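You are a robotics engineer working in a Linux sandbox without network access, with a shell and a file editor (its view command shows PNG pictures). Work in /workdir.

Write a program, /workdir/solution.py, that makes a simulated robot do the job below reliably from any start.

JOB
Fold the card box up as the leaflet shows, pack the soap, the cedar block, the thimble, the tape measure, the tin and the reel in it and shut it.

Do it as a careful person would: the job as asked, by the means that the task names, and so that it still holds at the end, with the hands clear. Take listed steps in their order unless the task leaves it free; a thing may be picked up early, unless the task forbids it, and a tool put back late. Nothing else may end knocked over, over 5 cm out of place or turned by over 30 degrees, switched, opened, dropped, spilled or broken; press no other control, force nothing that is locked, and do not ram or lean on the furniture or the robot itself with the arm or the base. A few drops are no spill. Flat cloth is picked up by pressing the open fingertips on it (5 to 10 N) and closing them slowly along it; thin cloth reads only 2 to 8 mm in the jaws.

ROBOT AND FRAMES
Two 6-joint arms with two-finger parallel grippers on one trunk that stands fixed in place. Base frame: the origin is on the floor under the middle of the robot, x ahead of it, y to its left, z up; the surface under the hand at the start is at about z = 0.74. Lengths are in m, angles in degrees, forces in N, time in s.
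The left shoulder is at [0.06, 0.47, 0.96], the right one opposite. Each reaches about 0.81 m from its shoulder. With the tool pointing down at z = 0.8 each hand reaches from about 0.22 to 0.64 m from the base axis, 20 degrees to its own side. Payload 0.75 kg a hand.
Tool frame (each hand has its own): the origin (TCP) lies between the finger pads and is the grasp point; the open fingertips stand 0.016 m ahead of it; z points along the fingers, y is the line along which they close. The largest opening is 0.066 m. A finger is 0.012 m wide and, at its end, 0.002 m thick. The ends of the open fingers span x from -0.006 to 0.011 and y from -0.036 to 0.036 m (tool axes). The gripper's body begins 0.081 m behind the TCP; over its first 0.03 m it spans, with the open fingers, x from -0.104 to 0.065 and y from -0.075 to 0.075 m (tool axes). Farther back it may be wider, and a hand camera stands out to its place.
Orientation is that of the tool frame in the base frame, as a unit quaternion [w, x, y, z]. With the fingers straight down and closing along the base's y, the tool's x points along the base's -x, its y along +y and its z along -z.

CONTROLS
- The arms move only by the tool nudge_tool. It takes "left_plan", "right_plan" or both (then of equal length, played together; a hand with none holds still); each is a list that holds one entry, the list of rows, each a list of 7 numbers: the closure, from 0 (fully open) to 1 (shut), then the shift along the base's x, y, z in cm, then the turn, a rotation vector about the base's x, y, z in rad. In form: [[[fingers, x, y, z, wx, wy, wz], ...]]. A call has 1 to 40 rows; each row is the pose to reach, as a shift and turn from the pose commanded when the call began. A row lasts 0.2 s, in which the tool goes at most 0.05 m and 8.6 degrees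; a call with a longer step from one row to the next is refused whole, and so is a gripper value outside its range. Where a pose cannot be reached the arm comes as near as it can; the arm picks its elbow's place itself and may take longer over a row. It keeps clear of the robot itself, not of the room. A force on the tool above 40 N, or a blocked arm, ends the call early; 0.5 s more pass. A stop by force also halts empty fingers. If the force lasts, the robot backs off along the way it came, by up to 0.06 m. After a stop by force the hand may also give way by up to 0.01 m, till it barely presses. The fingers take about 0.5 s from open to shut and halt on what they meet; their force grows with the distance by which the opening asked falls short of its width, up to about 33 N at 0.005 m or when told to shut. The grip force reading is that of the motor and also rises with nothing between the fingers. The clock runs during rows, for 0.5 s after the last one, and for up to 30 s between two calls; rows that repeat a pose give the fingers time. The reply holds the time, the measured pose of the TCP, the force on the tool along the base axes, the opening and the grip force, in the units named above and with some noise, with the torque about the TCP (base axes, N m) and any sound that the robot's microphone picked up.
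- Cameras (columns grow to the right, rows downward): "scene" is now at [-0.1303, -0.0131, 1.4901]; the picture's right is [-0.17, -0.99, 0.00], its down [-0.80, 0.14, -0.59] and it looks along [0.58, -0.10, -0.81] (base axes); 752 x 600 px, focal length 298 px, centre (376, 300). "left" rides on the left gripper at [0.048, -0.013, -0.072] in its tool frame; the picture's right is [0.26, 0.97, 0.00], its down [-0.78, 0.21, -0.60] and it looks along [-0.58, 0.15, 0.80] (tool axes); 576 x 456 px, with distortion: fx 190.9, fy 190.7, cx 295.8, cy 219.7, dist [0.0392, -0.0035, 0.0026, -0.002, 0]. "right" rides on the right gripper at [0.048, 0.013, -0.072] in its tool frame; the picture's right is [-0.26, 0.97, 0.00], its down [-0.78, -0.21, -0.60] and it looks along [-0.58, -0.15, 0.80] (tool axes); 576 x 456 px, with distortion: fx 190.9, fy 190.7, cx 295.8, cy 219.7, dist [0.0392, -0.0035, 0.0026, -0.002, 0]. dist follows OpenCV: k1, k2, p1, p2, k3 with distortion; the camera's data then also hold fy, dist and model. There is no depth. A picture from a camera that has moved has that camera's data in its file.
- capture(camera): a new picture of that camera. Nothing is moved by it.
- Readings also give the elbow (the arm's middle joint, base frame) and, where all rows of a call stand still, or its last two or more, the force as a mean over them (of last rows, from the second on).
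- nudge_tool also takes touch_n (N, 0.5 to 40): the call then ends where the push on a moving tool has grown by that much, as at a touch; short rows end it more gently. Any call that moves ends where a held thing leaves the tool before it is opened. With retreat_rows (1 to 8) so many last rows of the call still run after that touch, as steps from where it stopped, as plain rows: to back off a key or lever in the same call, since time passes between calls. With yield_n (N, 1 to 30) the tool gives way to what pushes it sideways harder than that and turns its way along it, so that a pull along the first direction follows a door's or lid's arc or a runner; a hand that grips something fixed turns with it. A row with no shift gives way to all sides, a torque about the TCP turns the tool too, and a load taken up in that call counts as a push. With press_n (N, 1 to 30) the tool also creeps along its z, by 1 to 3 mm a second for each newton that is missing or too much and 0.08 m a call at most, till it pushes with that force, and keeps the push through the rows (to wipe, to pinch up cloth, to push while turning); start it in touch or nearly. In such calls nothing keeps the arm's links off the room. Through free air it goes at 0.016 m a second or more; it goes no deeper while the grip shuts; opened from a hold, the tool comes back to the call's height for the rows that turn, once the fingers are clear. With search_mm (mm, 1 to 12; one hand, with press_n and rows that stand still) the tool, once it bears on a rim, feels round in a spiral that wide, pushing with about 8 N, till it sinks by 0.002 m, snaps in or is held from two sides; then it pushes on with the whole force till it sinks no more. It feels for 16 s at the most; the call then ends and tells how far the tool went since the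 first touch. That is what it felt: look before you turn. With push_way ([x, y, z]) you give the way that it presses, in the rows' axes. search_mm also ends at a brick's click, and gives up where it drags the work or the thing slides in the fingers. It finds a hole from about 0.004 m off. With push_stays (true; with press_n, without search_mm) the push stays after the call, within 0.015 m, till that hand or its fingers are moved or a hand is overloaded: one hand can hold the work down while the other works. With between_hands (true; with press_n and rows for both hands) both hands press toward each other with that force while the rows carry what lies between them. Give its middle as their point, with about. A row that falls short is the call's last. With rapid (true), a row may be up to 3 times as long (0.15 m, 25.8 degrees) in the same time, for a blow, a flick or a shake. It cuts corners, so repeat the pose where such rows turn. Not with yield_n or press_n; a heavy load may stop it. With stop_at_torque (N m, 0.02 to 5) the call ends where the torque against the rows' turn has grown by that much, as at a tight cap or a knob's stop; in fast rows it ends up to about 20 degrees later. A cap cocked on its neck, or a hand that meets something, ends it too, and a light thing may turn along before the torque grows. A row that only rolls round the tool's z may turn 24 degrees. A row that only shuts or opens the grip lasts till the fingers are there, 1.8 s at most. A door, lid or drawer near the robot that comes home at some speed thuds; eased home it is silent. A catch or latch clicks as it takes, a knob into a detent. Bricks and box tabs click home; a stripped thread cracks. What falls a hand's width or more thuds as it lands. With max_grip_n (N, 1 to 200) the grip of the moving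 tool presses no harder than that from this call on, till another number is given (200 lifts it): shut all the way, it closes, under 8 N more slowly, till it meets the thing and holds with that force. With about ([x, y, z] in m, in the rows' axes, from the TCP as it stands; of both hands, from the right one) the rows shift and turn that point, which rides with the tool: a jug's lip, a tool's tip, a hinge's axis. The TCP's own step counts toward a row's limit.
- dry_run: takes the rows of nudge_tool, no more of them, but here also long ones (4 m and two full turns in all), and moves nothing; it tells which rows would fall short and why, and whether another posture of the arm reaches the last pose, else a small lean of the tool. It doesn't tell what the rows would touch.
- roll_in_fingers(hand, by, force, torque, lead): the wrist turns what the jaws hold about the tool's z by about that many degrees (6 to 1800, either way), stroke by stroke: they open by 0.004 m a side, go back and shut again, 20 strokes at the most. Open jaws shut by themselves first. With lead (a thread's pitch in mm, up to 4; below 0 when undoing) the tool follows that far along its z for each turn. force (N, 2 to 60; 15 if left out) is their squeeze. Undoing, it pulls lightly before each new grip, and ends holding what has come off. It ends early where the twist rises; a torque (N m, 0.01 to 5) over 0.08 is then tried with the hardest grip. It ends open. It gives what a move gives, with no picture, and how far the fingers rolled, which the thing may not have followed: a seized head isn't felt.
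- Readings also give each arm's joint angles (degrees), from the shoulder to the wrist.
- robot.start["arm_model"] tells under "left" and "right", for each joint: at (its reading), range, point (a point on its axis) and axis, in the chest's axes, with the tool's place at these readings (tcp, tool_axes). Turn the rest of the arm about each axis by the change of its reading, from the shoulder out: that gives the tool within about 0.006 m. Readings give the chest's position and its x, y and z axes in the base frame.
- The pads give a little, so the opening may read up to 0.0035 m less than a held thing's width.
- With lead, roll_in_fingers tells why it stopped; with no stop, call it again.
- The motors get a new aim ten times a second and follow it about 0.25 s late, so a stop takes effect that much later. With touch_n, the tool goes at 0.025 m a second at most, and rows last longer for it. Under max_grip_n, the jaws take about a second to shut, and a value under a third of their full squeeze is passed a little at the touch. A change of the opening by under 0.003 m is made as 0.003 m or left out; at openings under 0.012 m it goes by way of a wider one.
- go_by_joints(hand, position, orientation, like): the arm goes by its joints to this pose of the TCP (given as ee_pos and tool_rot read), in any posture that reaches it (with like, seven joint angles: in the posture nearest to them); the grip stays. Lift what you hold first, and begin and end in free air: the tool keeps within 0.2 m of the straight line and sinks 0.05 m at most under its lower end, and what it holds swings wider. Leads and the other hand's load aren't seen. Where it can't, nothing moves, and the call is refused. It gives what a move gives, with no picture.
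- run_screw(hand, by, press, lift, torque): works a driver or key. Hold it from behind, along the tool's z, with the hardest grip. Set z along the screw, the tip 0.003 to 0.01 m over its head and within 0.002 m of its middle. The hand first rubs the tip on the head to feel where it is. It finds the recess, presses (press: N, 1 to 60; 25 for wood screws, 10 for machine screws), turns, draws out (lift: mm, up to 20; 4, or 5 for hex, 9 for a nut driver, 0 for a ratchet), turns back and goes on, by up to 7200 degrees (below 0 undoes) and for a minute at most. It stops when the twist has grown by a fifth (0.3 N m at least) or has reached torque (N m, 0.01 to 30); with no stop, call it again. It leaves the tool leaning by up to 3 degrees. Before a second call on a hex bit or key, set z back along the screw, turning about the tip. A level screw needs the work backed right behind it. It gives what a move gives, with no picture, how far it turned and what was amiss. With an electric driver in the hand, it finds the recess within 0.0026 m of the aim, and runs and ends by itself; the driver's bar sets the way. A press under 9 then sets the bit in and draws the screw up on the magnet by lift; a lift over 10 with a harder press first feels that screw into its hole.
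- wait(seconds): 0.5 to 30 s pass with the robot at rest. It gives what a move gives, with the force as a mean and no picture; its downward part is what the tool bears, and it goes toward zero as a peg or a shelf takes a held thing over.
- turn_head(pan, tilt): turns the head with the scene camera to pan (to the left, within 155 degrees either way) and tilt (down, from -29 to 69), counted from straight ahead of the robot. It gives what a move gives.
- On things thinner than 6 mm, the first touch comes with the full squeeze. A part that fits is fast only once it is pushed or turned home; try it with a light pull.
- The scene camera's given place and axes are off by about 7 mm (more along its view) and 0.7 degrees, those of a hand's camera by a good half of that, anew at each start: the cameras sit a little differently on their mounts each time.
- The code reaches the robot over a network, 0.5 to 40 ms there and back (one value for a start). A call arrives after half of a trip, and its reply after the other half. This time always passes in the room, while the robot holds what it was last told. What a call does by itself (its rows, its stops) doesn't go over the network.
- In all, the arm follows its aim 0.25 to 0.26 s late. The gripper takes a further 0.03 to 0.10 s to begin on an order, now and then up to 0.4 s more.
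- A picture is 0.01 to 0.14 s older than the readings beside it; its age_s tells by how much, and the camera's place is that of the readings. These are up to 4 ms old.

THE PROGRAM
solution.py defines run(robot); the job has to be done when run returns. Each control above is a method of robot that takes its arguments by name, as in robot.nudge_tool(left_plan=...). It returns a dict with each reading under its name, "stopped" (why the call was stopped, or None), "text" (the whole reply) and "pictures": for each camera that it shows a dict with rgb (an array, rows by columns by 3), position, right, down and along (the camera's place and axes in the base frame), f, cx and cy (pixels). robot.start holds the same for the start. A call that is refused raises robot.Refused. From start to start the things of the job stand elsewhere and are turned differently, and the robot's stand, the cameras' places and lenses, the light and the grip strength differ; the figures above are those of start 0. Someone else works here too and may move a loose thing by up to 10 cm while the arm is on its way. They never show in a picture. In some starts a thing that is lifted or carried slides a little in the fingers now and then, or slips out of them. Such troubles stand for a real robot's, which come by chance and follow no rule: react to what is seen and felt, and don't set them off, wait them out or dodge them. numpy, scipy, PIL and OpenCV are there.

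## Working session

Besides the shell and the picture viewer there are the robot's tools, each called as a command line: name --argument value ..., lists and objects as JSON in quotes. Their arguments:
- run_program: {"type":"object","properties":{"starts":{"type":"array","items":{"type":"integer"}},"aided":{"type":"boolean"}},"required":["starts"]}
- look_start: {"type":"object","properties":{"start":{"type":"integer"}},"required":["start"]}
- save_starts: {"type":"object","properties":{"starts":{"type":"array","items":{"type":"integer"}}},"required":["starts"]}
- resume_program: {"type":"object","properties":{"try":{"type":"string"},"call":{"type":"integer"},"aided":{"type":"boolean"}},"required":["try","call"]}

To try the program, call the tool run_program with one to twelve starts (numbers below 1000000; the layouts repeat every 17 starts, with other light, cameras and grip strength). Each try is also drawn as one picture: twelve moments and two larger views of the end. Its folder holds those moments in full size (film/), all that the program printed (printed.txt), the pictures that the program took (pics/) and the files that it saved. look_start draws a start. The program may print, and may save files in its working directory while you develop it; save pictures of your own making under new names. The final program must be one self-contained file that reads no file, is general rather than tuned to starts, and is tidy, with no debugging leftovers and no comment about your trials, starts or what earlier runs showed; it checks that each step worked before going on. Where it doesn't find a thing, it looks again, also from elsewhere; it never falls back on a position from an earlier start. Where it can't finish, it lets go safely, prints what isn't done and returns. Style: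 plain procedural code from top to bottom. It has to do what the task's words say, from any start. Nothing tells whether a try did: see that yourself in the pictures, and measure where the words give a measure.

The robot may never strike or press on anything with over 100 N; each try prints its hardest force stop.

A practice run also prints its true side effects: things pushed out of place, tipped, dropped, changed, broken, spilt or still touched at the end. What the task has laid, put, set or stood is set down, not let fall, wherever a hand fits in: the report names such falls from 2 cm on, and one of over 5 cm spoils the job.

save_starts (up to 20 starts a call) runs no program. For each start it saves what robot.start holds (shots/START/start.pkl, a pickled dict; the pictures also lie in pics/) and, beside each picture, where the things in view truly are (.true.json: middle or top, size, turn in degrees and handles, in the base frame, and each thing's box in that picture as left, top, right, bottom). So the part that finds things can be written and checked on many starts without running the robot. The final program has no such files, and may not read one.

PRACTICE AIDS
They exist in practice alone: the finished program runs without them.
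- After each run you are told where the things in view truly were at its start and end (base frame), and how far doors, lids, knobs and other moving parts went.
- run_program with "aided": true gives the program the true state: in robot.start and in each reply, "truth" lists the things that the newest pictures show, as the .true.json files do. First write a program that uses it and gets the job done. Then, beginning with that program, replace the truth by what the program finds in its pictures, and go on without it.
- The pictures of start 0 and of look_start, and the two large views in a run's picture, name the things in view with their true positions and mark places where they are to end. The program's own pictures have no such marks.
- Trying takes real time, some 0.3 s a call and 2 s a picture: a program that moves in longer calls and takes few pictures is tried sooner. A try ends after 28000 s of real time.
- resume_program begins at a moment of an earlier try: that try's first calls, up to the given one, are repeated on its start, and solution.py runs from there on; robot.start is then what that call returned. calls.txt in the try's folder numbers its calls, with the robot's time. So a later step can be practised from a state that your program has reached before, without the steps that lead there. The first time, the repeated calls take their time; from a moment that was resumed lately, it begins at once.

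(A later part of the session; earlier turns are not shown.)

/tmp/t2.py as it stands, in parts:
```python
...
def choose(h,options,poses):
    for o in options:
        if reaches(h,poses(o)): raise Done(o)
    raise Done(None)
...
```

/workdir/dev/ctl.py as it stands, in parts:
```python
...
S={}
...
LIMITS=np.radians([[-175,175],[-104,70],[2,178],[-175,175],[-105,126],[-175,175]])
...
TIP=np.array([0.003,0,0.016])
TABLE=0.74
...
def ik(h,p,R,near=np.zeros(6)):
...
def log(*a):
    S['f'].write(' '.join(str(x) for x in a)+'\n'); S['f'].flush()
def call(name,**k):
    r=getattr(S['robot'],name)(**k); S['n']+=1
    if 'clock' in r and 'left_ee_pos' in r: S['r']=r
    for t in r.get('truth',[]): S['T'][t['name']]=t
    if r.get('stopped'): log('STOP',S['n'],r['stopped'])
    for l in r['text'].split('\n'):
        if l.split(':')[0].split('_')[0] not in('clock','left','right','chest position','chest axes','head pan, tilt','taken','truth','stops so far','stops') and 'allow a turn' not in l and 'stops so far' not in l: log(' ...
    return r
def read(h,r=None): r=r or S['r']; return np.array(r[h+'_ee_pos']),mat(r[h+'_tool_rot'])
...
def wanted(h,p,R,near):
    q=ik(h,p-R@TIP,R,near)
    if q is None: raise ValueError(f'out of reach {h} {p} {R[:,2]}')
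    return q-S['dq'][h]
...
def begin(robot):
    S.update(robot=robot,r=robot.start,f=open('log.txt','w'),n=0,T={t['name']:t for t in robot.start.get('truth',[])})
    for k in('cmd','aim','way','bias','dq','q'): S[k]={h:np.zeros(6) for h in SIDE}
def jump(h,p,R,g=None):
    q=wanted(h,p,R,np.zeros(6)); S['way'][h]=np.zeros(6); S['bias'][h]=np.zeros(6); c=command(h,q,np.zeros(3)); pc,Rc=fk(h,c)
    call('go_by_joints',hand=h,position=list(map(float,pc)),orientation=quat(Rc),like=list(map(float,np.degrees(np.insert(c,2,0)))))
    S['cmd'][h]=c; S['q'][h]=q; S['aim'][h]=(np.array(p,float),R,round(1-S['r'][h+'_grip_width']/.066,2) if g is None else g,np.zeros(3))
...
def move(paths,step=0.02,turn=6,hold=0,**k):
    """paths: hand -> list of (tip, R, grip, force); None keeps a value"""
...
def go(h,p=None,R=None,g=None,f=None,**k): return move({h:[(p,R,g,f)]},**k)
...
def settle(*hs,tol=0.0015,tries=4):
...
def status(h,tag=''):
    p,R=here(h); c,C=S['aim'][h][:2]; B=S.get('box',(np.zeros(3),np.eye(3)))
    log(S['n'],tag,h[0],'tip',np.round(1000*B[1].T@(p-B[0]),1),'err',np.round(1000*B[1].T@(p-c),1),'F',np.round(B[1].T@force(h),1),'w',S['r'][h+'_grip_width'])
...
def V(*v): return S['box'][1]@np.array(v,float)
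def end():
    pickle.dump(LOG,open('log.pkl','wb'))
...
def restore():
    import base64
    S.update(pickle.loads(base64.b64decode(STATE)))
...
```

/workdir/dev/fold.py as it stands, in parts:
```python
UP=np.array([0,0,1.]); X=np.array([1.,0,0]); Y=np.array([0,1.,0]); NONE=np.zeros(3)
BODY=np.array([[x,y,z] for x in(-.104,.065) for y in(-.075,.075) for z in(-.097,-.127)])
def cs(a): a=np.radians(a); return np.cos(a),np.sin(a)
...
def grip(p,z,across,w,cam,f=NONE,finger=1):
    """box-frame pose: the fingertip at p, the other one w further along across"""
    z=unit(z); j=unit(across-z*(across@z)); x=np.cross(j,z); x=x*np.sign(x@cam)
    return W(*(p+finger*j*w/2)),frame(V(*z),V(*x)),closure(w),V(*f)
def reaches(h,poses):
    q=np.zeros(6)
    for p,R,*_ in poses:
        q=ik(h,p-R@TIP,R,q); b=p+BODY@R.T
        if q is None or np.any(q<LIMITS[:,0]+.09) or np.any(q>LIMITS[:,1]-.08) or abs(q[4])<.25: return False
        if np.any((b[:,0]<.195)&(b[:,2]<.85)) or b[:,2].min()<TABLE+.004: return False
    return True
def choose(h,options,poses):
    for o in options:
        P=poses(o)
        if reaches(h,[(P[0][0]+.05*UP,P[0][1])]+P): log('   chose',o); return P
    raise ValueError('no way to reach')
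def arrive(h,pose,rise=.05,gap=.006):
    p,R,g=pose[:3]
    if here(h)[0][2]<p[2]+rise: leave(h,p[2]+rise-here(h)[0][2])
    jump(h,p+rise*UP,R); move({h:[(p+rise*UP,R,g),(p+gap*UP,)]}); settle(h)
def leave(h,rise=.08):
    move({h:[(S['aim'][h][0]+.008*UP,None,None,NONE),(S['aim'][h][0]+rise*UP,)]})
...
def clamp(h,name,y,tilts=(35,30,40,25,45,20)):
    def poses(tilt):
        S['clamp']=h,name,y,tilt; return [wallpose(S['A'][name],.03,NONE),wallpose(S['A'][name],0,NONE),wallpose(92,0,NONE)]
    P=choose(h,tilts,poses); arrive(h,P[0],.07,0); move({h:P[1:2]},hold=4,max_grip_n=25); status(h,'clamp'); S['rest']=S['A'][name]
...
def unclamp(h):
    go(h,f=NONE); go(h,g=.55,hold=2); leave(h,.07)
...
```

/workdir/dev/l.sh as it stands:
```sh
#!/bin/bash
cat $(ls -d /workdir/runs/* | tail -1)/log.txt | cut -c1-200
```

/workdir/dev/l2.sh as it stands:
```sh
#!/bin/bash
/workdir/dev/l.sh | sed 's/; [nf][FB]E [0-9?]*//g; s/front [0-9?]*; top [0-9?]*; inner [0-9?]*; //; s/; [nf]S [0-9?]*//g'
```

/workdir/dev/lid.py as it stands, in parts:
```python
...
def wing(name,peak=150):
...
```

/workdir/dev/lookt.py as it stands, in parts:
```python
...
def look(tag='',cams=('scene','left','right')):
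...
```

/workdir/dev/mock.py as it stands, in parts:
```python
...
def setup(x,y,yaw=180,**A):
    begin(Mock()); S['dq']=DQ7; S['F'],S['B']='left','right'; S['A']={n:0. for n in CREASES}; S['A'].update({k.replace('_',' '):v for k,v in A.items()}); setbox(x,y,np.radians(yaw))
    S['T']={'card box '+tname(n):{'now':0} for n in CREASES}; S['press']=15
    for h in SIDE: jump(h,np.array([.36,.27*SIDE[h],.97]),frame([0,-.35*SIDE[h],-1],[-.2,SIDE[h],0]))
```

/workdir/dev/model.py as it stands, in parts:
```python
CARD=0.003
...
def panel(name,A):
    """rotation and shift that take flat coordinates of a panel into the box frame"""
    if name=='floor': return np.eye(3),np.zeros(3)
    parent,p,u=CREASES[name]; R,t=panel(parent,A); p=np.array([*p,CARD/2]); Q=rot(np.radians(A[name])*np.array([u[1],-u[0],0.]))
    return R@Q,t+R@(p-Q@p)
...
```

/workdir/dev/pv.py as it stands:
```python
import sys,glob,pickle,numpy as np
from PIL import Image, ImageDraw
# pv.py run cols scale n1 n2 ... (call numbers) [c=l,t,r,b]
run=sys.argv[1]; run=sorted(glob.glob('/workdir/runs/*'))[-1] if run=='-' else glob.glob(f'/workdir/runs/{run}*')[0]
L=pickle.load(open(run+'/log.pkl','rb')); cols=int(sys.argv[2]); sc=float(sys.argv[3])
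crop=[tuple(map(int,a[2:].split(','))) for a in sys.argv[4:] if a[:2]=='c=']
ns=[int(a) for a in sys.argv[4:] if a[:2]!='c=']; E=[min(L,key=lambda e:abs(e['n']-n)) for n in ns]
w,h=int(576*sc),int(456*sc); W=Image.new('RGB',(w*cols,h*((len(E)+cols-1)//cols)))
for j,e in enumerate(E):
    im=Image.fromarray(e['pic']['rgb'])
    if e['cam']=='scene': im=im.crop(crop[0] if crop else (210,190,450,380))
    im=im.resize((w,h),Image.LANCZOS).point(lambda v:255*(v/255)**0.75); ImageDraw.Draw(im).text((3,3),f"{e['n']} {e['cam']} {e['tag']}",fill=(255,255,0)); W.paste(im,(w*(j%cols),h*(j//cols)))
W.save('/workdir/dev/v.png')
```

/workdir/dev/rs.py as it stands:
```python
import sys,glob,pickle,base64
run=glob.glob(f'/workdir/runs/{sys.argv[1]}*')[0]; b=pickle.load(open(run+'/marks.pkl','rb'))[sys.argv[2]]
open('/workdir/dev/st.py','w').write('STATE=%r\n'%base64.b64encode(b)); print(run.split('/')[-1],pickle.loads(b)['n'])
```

```bash
cd /workdir/dev
cat >> lid.py <<'E'
def flap(peak=110,final=166):
    B=S['B']
    def poses(o):
        cam,lean,less=o; t0=S['A']['flap']
        def pose(t,w=0,off=0,less=less):
            R,p=panel('flap',{**S['A'],'flap':t,'back':S['A']['back']-less*np.clip((t-t0)/60,0,1)}); z=-R[:,1]*cs(lean)[0]-X*cs(lean)[1]
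            return grip(R@[.058,.2828+.026,CARD/2]+p-off*z,z,R[:,2],w,cam*(R[:,1]*cs(lean)[1]-X*cs(lean)[0]),NONE,0)
        return [pose(t0,.04,.04),pose(t0,.04),pose(t0)]+[pose(t) for t in np.linspace(t0,peak,15)]+[pose(t) for t in np.linspace(peak,.6*peak,6)]+[pose(.6*peak,.03,d,0) for d in(0,.05)]
    P=choose(B,[(c,l,m) for m in(0,10) for l in(45,55,35,25) for c in(1,-1)],poses); arrive(B,P[0],.03,0); move({B:P[1:2]}); settle(B); move({B:P[2:3]},hold=3,max_grip_n=200); status(B); look('gripped',(B,))
    for a in(3,8,13):
        move({B:P[a:a+5]}); status(B); look('flap',(B,'scene'))
    call('wait',seconds=12); move({B:P[18:24]}); move({B:P[24:25]},hold=2); move({B:P[25:]}); leave(B,.04); look('flap bent'); mark('flap1')
    def poses(lean):
        def pose(t,gap=0,off=0):
            R,p=panel('lid',S['A']); u,n=R[:,1],R[:,2]; c,s=cs(min(30,(180-t)/2)); a=.03*np.array(cs(t))+(.0015+gap)*np.array([cs(t)[1],-cs(t)[0]])
            z=(n*s-u*c)*cs(lean)[0]-X*cs(lean)[1]
            return grip(R@[.02,.2828,CARD/2]+p+a[0]*u+a[1]*n-off*z,z,-u*s-n*c,(a[1]+.0015)/c+np.interp(t,[70,120],[.015,0]),X)
        t0=S['A']['flap']
        return [pose(t0,.02),pose(t0,.004)]+[pose(t) for t in np.linspace(t0,final,15)]+[pose(t) for t in np.linspace(final,100,6)]+[pose(90,.02)]
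    P=choose(B,(0,10,20,-10),poses); arrive(B,P[0],.03,0); move({B:P[1:2]}); settle(B)
    for a in(2,7,12):
        move({B:P[a:a+5]}); status(B); look('flap',(B,'scene'))
    call('wait',seconds=12); move({B:P[17:]}); leave(B,.04); look('flap folded')
def shut():
    F,B=S['F'],S['B']; unclamp(F); look()
    P=choose(F,(45,55,38),lambda e:[grip(np.array([0,y,.035]),Y*cs(e)[0]-UP*cs(e)[1],Y*cs(e)[1]+UP*cs(e)[0],0,X) for y in(-.105,-.086)]); arrive(F,P[0],.07,0); move({F:P[1:]}); settle(F)
    def pose(back,lid,gap=0,f=0):
        R,p=panel('lid',{'back':back,'lid':lid}); c,s=cs(np.interp(back+lid,[55,110,180],[25,40,70]))
        return grip(R@[0,.1297+.1,-gap-.002]+p,-Y*c-UP*s,X,.05,UP*c-Y*s,R[:,2]*f-Y*.4*f,0)
    b0,l0=S['A']['back'],S['A']['lid']
    P=[pose(b0,l0,.025)]+[pose(b,l0+8,0,1) for b in np.linspace(b0,90,8)]+[pose(90,l,0,2) for l in np.linspace(l0+12,90,21)]
    arrive(B,P[0],.04,0); move({B:P[:9]}); look('back up',(B,F))
    for a in range(9,30,3):
        move({B:P[a:a+3]},step=.008); status(B); look('shut',(B,F))
    for f in(8,15):
        move({B:[pose(90,90,0,f)]},hold=2); status(B); look('press',(B,F))
    mark('pressed'); call('wait',seconds=10); leave(B,.08); look('shut'); go(F,S['aim'][F][0]-V(0,.03,0)); leave(F); call('wait',seconds=10); look('end')
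E
cat > m1.py <<'E'
def run(robot):
    begin(robot); restore()
    try:
        flap(); mark('flap'); shut()
    except Exception as e:
        import traceback; log('ERR',traceback.format_exc()[-400:])
    end()
E
cat > /tmp/t.py <<'E'
for f in('ctl','model','lookt','fold','lid','mock'): exec(open(f'/workdir/dev/{f}.py').read())
setup(.3987,.0318,165.8,near_side=89,far_side=89,back=43,lid=11,flap=-13)
def mark(n):
    if n=='flap1': S['A']['flap']=65
clamp('left','near side',-.03); flap(); shut()
E
python3 /tmp/t.py 2>&1 | head -30
```

```text
   chose 35
(1, 45, 0) (array([  77.,   -7.,   68.,   78., -120., -167.,   92.,  -47.]), array([ 86.,  52., 148., 137., -46., 180., 174., 999.]))
(-1, 45, 0) (array([  76.,   -8.,   67.,   78., -120., -125.,  100.,  -13.]), array([ 85.,  53., 149., 137., -46.,  19., 202., 999.]))
(1, 55, 0) (array([  79.,    3.,   78.,  -95.,   59., -121.,   85.,  -54.]), array([ 91.,  48., 143., -50., 113.,  20., 150., 999.]))
(-1, 55, 0) (array([  79.,    1.,   76.,  -96.,   59., -176.,   94.,  -24.]), array([ 91.,  49., 144., -51., 113., 169., 182., 999.]))
(1, 35, 0) (array([  70.,  -16.,   58.,   69., -127., -173.,   99.,  -35.]), array([ 77.,  56., 151., 145., -32., 172., 199., 999.]))
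(-1, 35, 0) (array([  69.,  -17.,   56.,   69., -128., -127.,  105.,   12.]), array([ 76.,  57., 151., 144., -31.,  19., 221., 999.]))
(1, 25, 0) (array([  61.,  -22.,   47.,   52., -135., -151.,  105.,  -13.]), array([ 72.,  61., 152., 153., -16., 180., 223., 999.]))
(-1, 25, 0) (array([  59.,  -22.,   45.,   50., -136., -129.,  110.,   25.]), array([ 71.,  62., 152., 153., -14.,  30., 240., 999.]))
(1, 45, 10) (array([  77.,   -7.,   81.,   78., -110., -176.,   76.,  -50.]), array([ 86.,  45., 148., 137., -46., 170., 170., 999.]))
(-1, 45, 10) (array([  76.,   -8.,   80.,   78., -110., -111.,   88.,  -18.]), array([ 85.,  46., 149., 137., -46.,  19., 193., 999.]))
(1, 55, 10) (array([  80.,    3.,   89.,  -95.,   59., -107.,   65.,  -57.]), array([ 91.,  43., 143., -50., 105.,  20., 142., 999.]))
(-1, 55, 10) (array([  79.,    1.,   88.,  -96.,   59., -172.,   79.,  -28.]), array([ 91.,  43., 144., -51., 105., 176., 170., 999.]))
(1, 35, 10) (array([  70.,  -16.,   73.,   69., -115., -173.,   87.,  -39.]), array([ 77.,  48., 151., 145., -31., 178., 196., 999.]))
(-1, 35, 10) (array([  69.,  -17.,   72.,   69., -115., -113.,   97.,   -3.]), array([ 76.,  48., 151., 144., -30.,  19., 215., 999.]))
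(1, 25, 10) (array([  61.,  -22.,   66.,   52., -121., -151.,   97.,  -23.]), array([ 72.,  51., 152., 152., -15., 180., 221., 999.]))
(-1, 25, 10) (array([  59.,  -22.,   65.,   50., -121., -114.,  105.,   21.]), array([ 71.,  51., 152., 152., -14.,  30., 235., 999.]))
Traceback (most recent call last):
  File "/tmp/t.py", line 5, in <module>
    clamp('left','near side',-.03); flap(); shut()
                                    ~~~~^^
  File "<string>", line 37, in flap
  File "<string>", line 38, in choose
ValueError: no way to reach
```

```bash
cd /workdir/dev && python3 - <<'E'
s=open('lid.py').read()
s=s.replace("""R,p=panel('flap',{**S['A'],'flap':t,'back':S['A']['back']-less*np.clip((t-t0)/60,0,1)})""","""k=less*np.clip((t-t0-20)/80,0,1); R,p=panel('flap',{**S['A'],'flap':t,'back':S['A']['back']-.6*k,'lid':S['A']['lid']-.4*k})""").replace("R@[.058,.2828+.026,CARD/2]","R@[.02,.2828+.014,CARD/2]").replace("for m in(0,10) for l in(45,55,35,25) for c in(1,-1)]","for m in(35,45) for l in(20,10,30,0) for c in(-1,1)]").replace("[pose(t) for t in np.linspace(peak,.6*peak,6)]+[pose(.6*peak,.03,d,0) for d in(0,.05)]","[pose(t) for t in np.linspace(peak,.6*peak,6)]+[pose(.6*peak,.05,d,0) for d in(0,.05)]").replace("def flap(peak=110","def flap(peak=108")
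open('lid.py','w').write(s)
E
python3 /tmp/t.py 2>&1 | head -30
```

```text
   chose 35
   chose (-1, 10, 35)
   chose 0
   chose 45
Traceback (most recent call last):
  File "/tmp/t.py", line 5, in <module>
    clamp('left','near side',-.03); flap(); shut()
                                            ~~~~^^
  File "<string>", line 65, in shut
  File "<string>", line 26, in leave
  File "<string>", line 106, in move
  File "<string>", line 66, in command
ValueError: joint limit right [  55.1424   45.9091   56.2127 -173.8832  -55.9986  -26.4718]
```

```bash
cd /workdir/dev && python3 - <<'E'
s=open('fold.py').read()
a=s.index('def reaches('); b=s.index('def choose(')
s=s[:a]+'''def reaches(h,poses):
    for twist in(0,np.pi):
        q=np.array([0,0,0,twist,0,0]); Q=[]
        for p,R,*_ in poses:
            q=ik(h,p-R@TIP,R,q); b=p+BODY@R.T
            if q is None or np.any(q<LIMITS[:,0]+.09) or np.any(q>LIMITS[:,1]-.08) or abs(q[4])<.25 or(Q and np.abs(q-Q[-1]).max()>2): break
            if np.any((b[:,0]<.195)&(b[:,2]<.85)) or b[:,2].min()<TABLE+.004: break
            Q.append(q)
        else:
            S['near']=Q[0]; return True
    return False
'''+s[b:]
s=s.replace("jump(h,p+rise*UP,R); move(","jump(h,p+rise*UP,R,near=S.pop('near',np.zeros(6))); move(")
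open('fold.py','w').write(s)
s=open('ctl.py').read()
s=s.replace("def jump(h,p,R,g=None):\n    q=wanted(h,p,R,np.zeros(6));","def jump(h,p,R,g=None,near=np.zeros(6)):\n    q=wanted(h,p,R,near);")
open('ctl.py','w').write(s)
s=open('lid.py').read()
a=s.index('    def pose(back,lid,gap=0'); b=s.index("    arrive(B,P[0],.04,0); move({B:P[:9]})")
s=s[:a]+'''    def pose(back,lid,gap=0,f=0):
        R,p=panel('lid',{'back':back,'lid':lid}); c,s=cs(np.interp(back+lid,[55,110,180],S['o'][0]))
        return grip(R@[0,.1297+.1,-gap-.002]+p,-Y*c-UP*s,X,.04,(UP*c-Y*s)*S['o'][1],R[:,2]*f-Y*.4*f,0)
    b0,l0=S['A']['back'],S['A']['lid']
    def poses(o):
        S['o']=o; return [pose(b0,l0,.025)]+[pose(b,l0+8,0,1) for b in np.linspace(b0,90,8)]+[pose(90,l,0,2) for l in np.linspace(l0+12,90,21)]
    P=choose(B,[(e,c) for e in((35,50,70),(25,40,70),(40,55,70),(15,20,25)) for c in(1,-1)],poses)
'''+s[b:]
open('lid.py','w').write(s)
E
python3 /tmp/t.py 2>&1 | head -30
```

```text
   chose 35
   chose (-1, 10, 35)
   chose 0
   chose 45
   chose ((35, 50, 70), 1)
```

```bash
cd /workdir/dev && python3 rs.py 050 wings; ./mk.sh st.py ctl.py model.py lookt.py fold.py lid.py m1.py
```

```text
050_start7 400
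```

resume_program --try "050_start7" --call 400 --aided true

```text
start 7: the program ran to its end; ended at 632 s after 96 calls; force stops 1, the hardest at 41 N; side effects: care box front is still touched; care box lid is still touched; picture: runs/051_start7/film.png
truly, at the start (base frame, m): card box middle [0.451, 0.01, 0.741], turned -174.0 degrees; soap middle [0.57, 0.316, 0.75], turned -145.0 degrees; card box inside top [0.451, 0.009, 0.743], turned -174.0 degrees; cedar block middle [0.404, -0.362, 0.749], turned -159.0 degrees; thimble middle [0.612, -0.432, 0.751], turned -69.0 degrees; tape measure middle [0.283, -0.286, 0.748], turned -47.0 degrees; tin middle [0.456, 0.268, 0.749], turned 136.0 degrees; reel middle [0.378, 0.354, 0.752], turned -112.0 degrees; card box inner wall middle [0.434, 0.17, 0.741], turned to 0.0 degrees (shut 90.0, open 0.0); card box wall top middle [0.437, 0.143, 0.741], turned to -0.0 degrees (shut 90.0, open 0.0); card box front wall middle [0.44, 0.116, 0.741], turned to -0.0 degrees (shut 90.0, open 0.0); card box right front ear middle [0.32, 0.104, 0.741], turned to -0.0 degrees (shut 90.0, open 0.0); card box right side middle [0.331, -0.003, 0.741], turned to 0.0 degrees (shut 90.0, open 0.0); card box left front ear middle [0.559, 0.13, 0.741], turned to -0.0 degrees (shut 90.0, open 0.0); card box right back ear middle [0.343, -0.107, 0.741], turned to 0.0 degrees (shut 90.0, open 0.0); card box left side middle [0.571, 0.024, 0.741], turned to 0.0 degrees (shut 90.0, open 0.0)
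truly, at the end (base frame, m): card box middle [0.421, 0.111, 0.749], turned 162.0 degrees; card box inside top [0.42, 0.11, 0.75], turned 162.0 degrees; cedar block middle [0.404, -0.362, 0.749], turned -159.0 degrees; thimble middle [0.612, -0.432, 0.751], turned -69.0 degrees; tape measure middle [0.283, -0.286, 0.748], turned -47.0 degrees; tin middle [0.514, 0.256, 0.749], turned 136.0 degrees; reel middle [0.378, 0.354, 0.752], turned -112.0 degrees; card box wall top middle [0.446, 0.189, 0.79], turned to 80.2 degrees (shut 90.0, open 0.0); card box front wall middle [0.447, 0.19, 0.766], turned to 90.5 degrees (shut 90.0, open 0.0); card box inner wall middle [0.445, 0.183, 0.767], turned to 98.8 degrees (shut 90.0, open 0.0); card box back wall middle [0.396, 0.036, 0.78], turned to 91.3 degrees (shut 90.0, open 0.0); card box left back ear middle [0.468, 0.025, 0.779], turned to 109.1 degrees (shut 90.0, open 0.0); card box lid middle [0.408, 0.071, 0.872], turned to 19.9 degrees (shut 90.0, open 0.0); card box left lid wing middle [0.501, 0.059, 0.867], turned to 87.1 degrees (shut 90.0, open 0.0); card box left side middle [0.514, 0.083, 0.773], turned to 88.7 degrees (shut 90.0, open 0.0); card box right lid wing middle [0.325, 0.117, 0.867], turned to 85.8 degrees (shut 90.0, open 0.0)
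truly, parts that move: card box inner wall turns from 90 (shut) to 0 (open) degrees: 0 at the start, 0 to 99 on the way, 98.8 at the end; card box wall top turns from 90 (shut) to 0 (open) degrees: -0 at the start, -0 to 80.2 on the way, 80.2 at the end; card box front wall turns from 90 (shut) to 0 (open) degrees: -0 at the start, -0 to 90.6 on the way, 90.5 at the end; card box right front ear turns from 90 (shut) to 0 (open) degrees: -0 at the start, -0 to 90 on the way, 90 at the end; card box right side turns from 90 (shut) to 0 (open) degrees: 0 at the start, 0 to 91.6 on the way, 90.5 at the end; card box left front ear turns from 90 (shut) to 0 (open) degrees: -0 at the start, -0 to 89.6 on the way, 89.6 at the end; card box right back ear turns from 90 (shut) to 0 (open) degrees: 0 at the start, 0 to 122.2 on the way, 108.8 at the end; card box left side turns from 90 (shut) to 0 (open) degrees: 0 at the start, 0 to 88.8 on the way, 88.7 at the end
```

```bash
cd /workdir && dev/l2.sh
```

```text
   chose (-1, 10, 35)
408  r tip [ 19.7 217.1 166.8] err [-0.3 -0.4 -0.5] F [1.2 2.2 0.7] w 0.0019
409 gripped | back 43; lid 11; flap -13; nW 86; fW 87? | 0.3982 0.0311 165.5 0.741 0
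410  r tip [ 20.  224.5 158.9] err [ 1.3 -1.9  0.9] F [1.9 2.9 1.5] w 0.0019
412 flap | back 34; lid 16; flap 17; nW 86; fW 87 | 0.3978 0.0308 165.2 0.741 0
413  r tip [ 16.4 256.3 110.7] err [-0.3 -0.3 -0.9] F [0.  2.2 0.4] w 0.0019
415 flap | back 17; lid 14; flap 60; nW 86; fW 87 | 0.3981 0.0311 165.6 0.742 0
416  r tip [ 18.1 260.9  80.6] err [-0.6 -1.   0.3] F [0.1 2.  1.3] w 0.0019
418 flap | back 17?; lid 13; flap 102; nW 86; fW 87? | 0.3979 0.0310 165.4 0.742 0
426 flap bent | back 24; lid 13; flap 60; nW 86; fW 87? | 0.3978 0.0311 165.4 0.742 0
MARK flap1 426
   chose 0
438  r tip [-20.8 252.  120.6] err [-40.8  18.3   5.4] F [-8.5 21.5 15.2] w 0.0455
440 flap | back 24?; lid 25; flap 105; nW 86?; fW 87 | 0.3809 0.0159 151.5 0.741 0
441  r tip [-86.6 204.3 122.7] err [-45.4   5.2  14.8] F [-15.3  16.4  15. ] w 0.0296
443 flap | back 24?; lid 25?; flap 110; nW 86?; fW 88 | 0.3808 0.0179 151.9 0.741 0
444  r tip [-79.2 204.6 110.9] err [-38.    3.3  12.7] F [-12.5  15.   13.8] w 0.0085
446 flap | back 24?; lid 33; flap 107; nW 86?; fW 92 | 0.3790 0.0170 150.7 0.741 0
452 flap folded | back 24?; lid 14; flap 65; nW 86; fW 92? | 0.3958 0.0321 163.5 0.741 0
MARK flap 452
458  | back 24?; lid 13; flap 65; nW 86; fW 92? | 0.3968 0.0281 165.0 0.741 0
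   chose 45
   chose ((35, 50, 70), 1)
475 back up | back 80; lid 17; flap 65?; nW 86?; fW 87 | 0.3813 0.0330 166.1 0.798 39
476  r tip [-25.9  34.3 142. ] err [-10.2   1.4   5.5] F [1.3 8.5 4.8] w 0.0396
478 shut | back 90; lid 17; flap 65?; nW 86?; fW 87? | 0.3832 0.0389 166.8 0.797 39
479  r tip [-32.6  30.9 132.8] err [-17.4   5.6   5.8] F [ 1.6 13.9  8.2] w 0.0396
481 shut | back 91; lid 17; flap 65?; nW 86?; fW 87 | 0.3973 0.0520 165.7 0.79 35
482  r tip [-28.7  36.7 127.3] err [-23.3   7.7  12.2] F [ 2.7 21.6 14.3] w 0.04
484 shut | back 91; lid 17; flap 65?; nW 86?; fW 87 | 0.4010 0.0631 167.8 0.786 33
485  r tip [-31.6  40.3 128.6] err [-28.1   9.4  27.2] F [ 5.4 29.1 22.2] w 0.04
487 shut | back 92; lid 17; flap 65?; nW 86?; fW 87 | 0.4066 0.0690 168.5 0.787 34
STOP 488 stopped in row 3 (right hand): the force on the tool passed its limit at 41 N (the readings are from after the stop); the commanded pose is now the measured one
   ! 488 stopped in row 3 (right hand): the force on the tool passed its limit at 41 N (the readings are from after the stop); the commanded pose is now the measured one
488  r tip [-32.   41.8 128.4] err [0. 0. 0.] F [-0.9  0.3  2.2] w 0.04
490 shut | back 91; lid 17; flap 65?; nW 86?; fW 87 | 0.4171 0.0761 167.2 0.786 33
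491  r tip [-18.2  46.4  85.3] err [-26.7  11.6  15.3] F [ 2.5 16.6  5.8] w 0.04
493 shut | back 91; lid 20; flap 65?; nW 86?; fW 87 | 0.4207 0.1051 161.9 0.76 13
494  r tip [-28.6  75.6  64. ] err [-28.4  13.5  10.8] F [-0.7 18.1  3.3] w 0.04
496 shut | back 91; lid 20; flap 65?; nW 86?; fW 87 | 0.4212 0.1145 162.0 0.749 5
ERR ^^^^^^^^^^^^^^^^^^^^^
  File "solution.py", line 105, in move
    q=wanted(h,cur[h][0]+t*(nxt[h][0]-cur[h][0]),rot(t*w)@cur[h][1],S['q'][h])
  File "solution.py", line 62, in wanted
    if q is None: raise ValueError(f'out of reach {h} {p} {R[:,2]}')
                  ^^^^^^^^^^^^^^^^^^^^^^^^^^^^^^^^^^^^^^^^^^^^^^^^^^
ValueError: out of reach right [0.4219 0.1149 0.7932] [ 0.1022  0.3264 -0.9397]
```

```bash
cd /workdir && python3 dev/pv.py 051 3 0.8 426 439 440 442 445 446 c=220,150,480,356
```

```text
(no output)
```

View /workdir/dev/v.png

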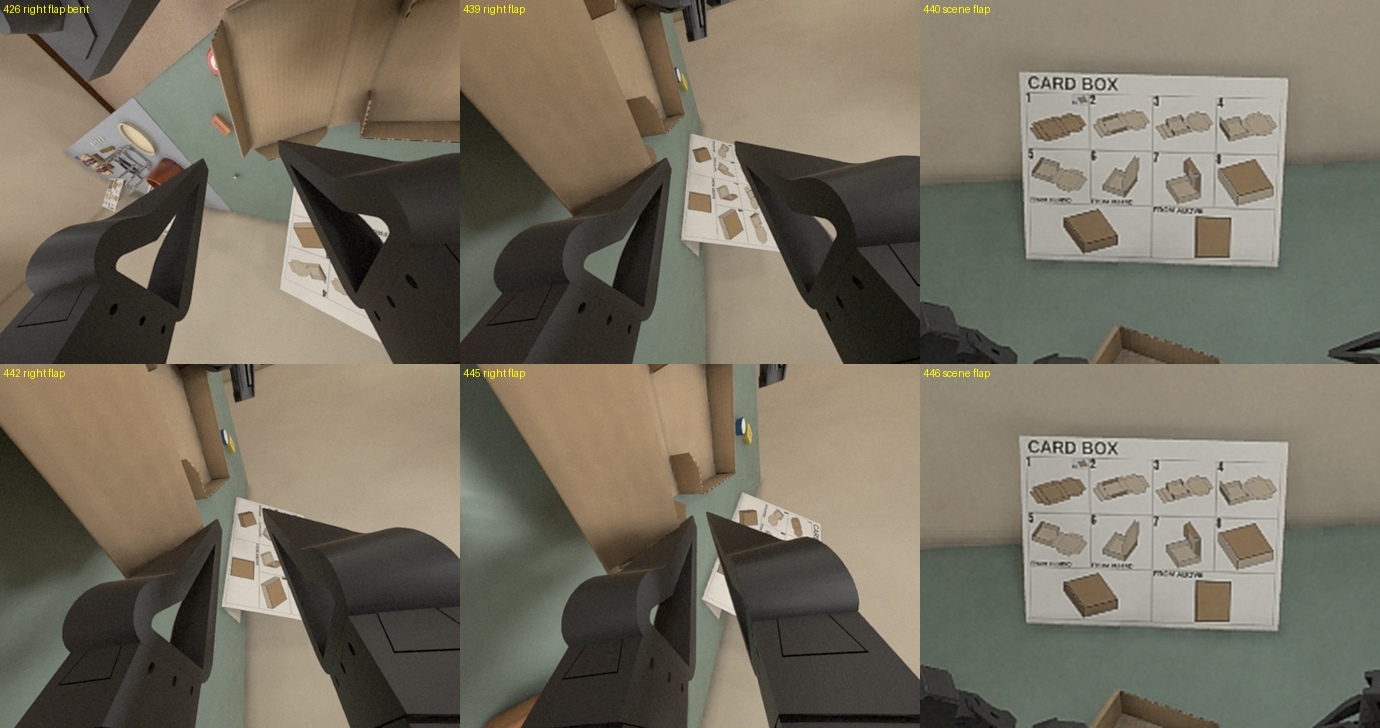

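```bash
cd /workdir/dev && python3 - <<'E'
s=open('lid.py').read()
a=s.index("    def poses(lean):\n        def pose(t,gap=0,off=0)"); b=s.index('def shut():')
s=s[:a]+'''def flap2(final=166):
    B=S['B']; b0,l0,t0=S['A']['back'],S['A']['lid'],S['A']['flap']
    def poses(lean):
        def pose(back,t,w=None,off=0,tilt=None):
            R,p=panel('lid',{'back':back,'lid':l0}); u,n=R[:,1],R[:,2]; c,s=cs(tilt or min(30,(180-t)/2)); a=.03*np.array(cs(t))+.0015*np.array([cs(t)[1],-cs(t)[0]])
            z=(n*s-u*c)*cs(lean)[0]-X*cs(lean)[1]; g=(a[1]+.0015)/c
            return grip(R@[.02,.2828,CARD/2]+p+(a[0]-g*s)*u-.0015*n-off*z-n*off*.3,z,u*s+n*c,w or g,X)
        P=[pose(b0,100,.066,d,12) for d in(.07,.02,0)]+[pose(b,100,.066,0,np.interp(b,[b0,70],[12,30])) for b in np.linspace(b0,70,7)]
        return P+[pose(70,t,None if t>=100 else np.interp(t,[t0,100],[.066,.036])) if t>=100 else pose(70,100,np.interp(t,[t0,100],[.066,.036])) for t in np.linspace(t0,final,15)]+[pose(70,t) for t in np.linspace(final,100,5)]+[pose(b,100,.06) for b in(70,60,50,40)]+[pose(35,100,.06,.06)]
    def poses(lean):
        def pose(back,t,gap=0,off=0,tilt=30):
            R,p=panel('lid',{'back':back,'lid':l0}); u,n=R[:,1],R[:,2]; c,s=cs(min(tilt,(180-t)/2)); a=.03*np.array(cs(t))+.0015*np.array([cs(t)[1],-cs(t)[0]])
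            z=(n*s-u*c)*cs(lean)[0]-X*cs(lean)[1]; g=(a[1]+.0015)/c
            return grip(R@[.02,.2828,CARD/2]+p+min(a[0]-g*s,-.008)*u-.0015*n-off*z-n*off*.3,z,u*s+n*c,g+gap,X)
        P=[pose(b0,t0,.03,d,20) for d in(.07,.02,0)]+[pose(b,t0,.03,0,np.interp(b,[b0,70],[20,45])) for b in np.linspace(b0,70,7)]
        return P+[pose(70,t,0,0,np.interp(t,[70,120],[45,30])) for t in np.linspace(t0,final,15)]+[pose(70,t) for t in np.linspace(final,100,5)]+[pose(b,100,.03) for b in(70,60,50,40)]+[pose(35,100,.03,.06)]
    P=choose(B,(0,10,20,-10),poses); arrive(B,P[0],.1,0); move({B:P[1:10]}); status(B); look('raised',(B,'scene'))
    for a in(10,13,16,19,22):
        move({B:P[a:a+3]}); status(B); look('flap',(B,'scene'))
    call('wait',seconds=12); move({B:P[25:]}); leave(B,.1); look('flap folded')
'''+s[b:]
a=s.index("    def poses(lean):\n        def pose(back,t,w=None"); b=s.index("    def poses(lean):\n        def pose(back,t,gap=0")
s=s[:a]+s[b:]
s=s.replace("return [pose(b0,l0,.025)]+","return [pose(b0,l0,.09)]+").replace("arrive(B,P[0],.04,0); move({B:P[:9]})","arrive(B,P[0],.1,0); move({B:P[:9]})").replace("[pose(b0,l0,.09)]+","[(pose(b0,l0,.015)[0]+V(0,.1,.03),)+pose(b0,l0)[1:],pose(b0,l0,.015)]+").replace("np.linspace(b0,90,8)]+[pose(90,l","np.linspace(b0,90,7)]+[pose(90,l").replace("((35,50,70),(25,40,70),(40,55,70),(15,20,25))","((25,40,70),(20,30,60),(35,50,70),(15,20,25))").replace(".1297+.1,-gap",".1297+.125,-gap")
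open('lid.py','w').write(s)
E
sed -i 's/flap(); mark/flap2(); mark/' m1.py
cat > /tmp/t.py <<'E'
for f in('ctl','model','lookt','fold','lid','mock'): exec(open(f'/workdir/dev/{f}.py').read())
setup(.3987,.0318,165.8,near_side=89,far_side=89,back=24,lid=13,flap=60)
def mark(n): pass
clamp('left','near side',-.03); flap2(); S['A'].update(back=38,flap=100); shut()
E
python3 /tmp/t.py 2>&1 | head -30
```

```text
   chose 35
   chose 0
   chose 45
   chose ((25, 40, 70), 1)
```

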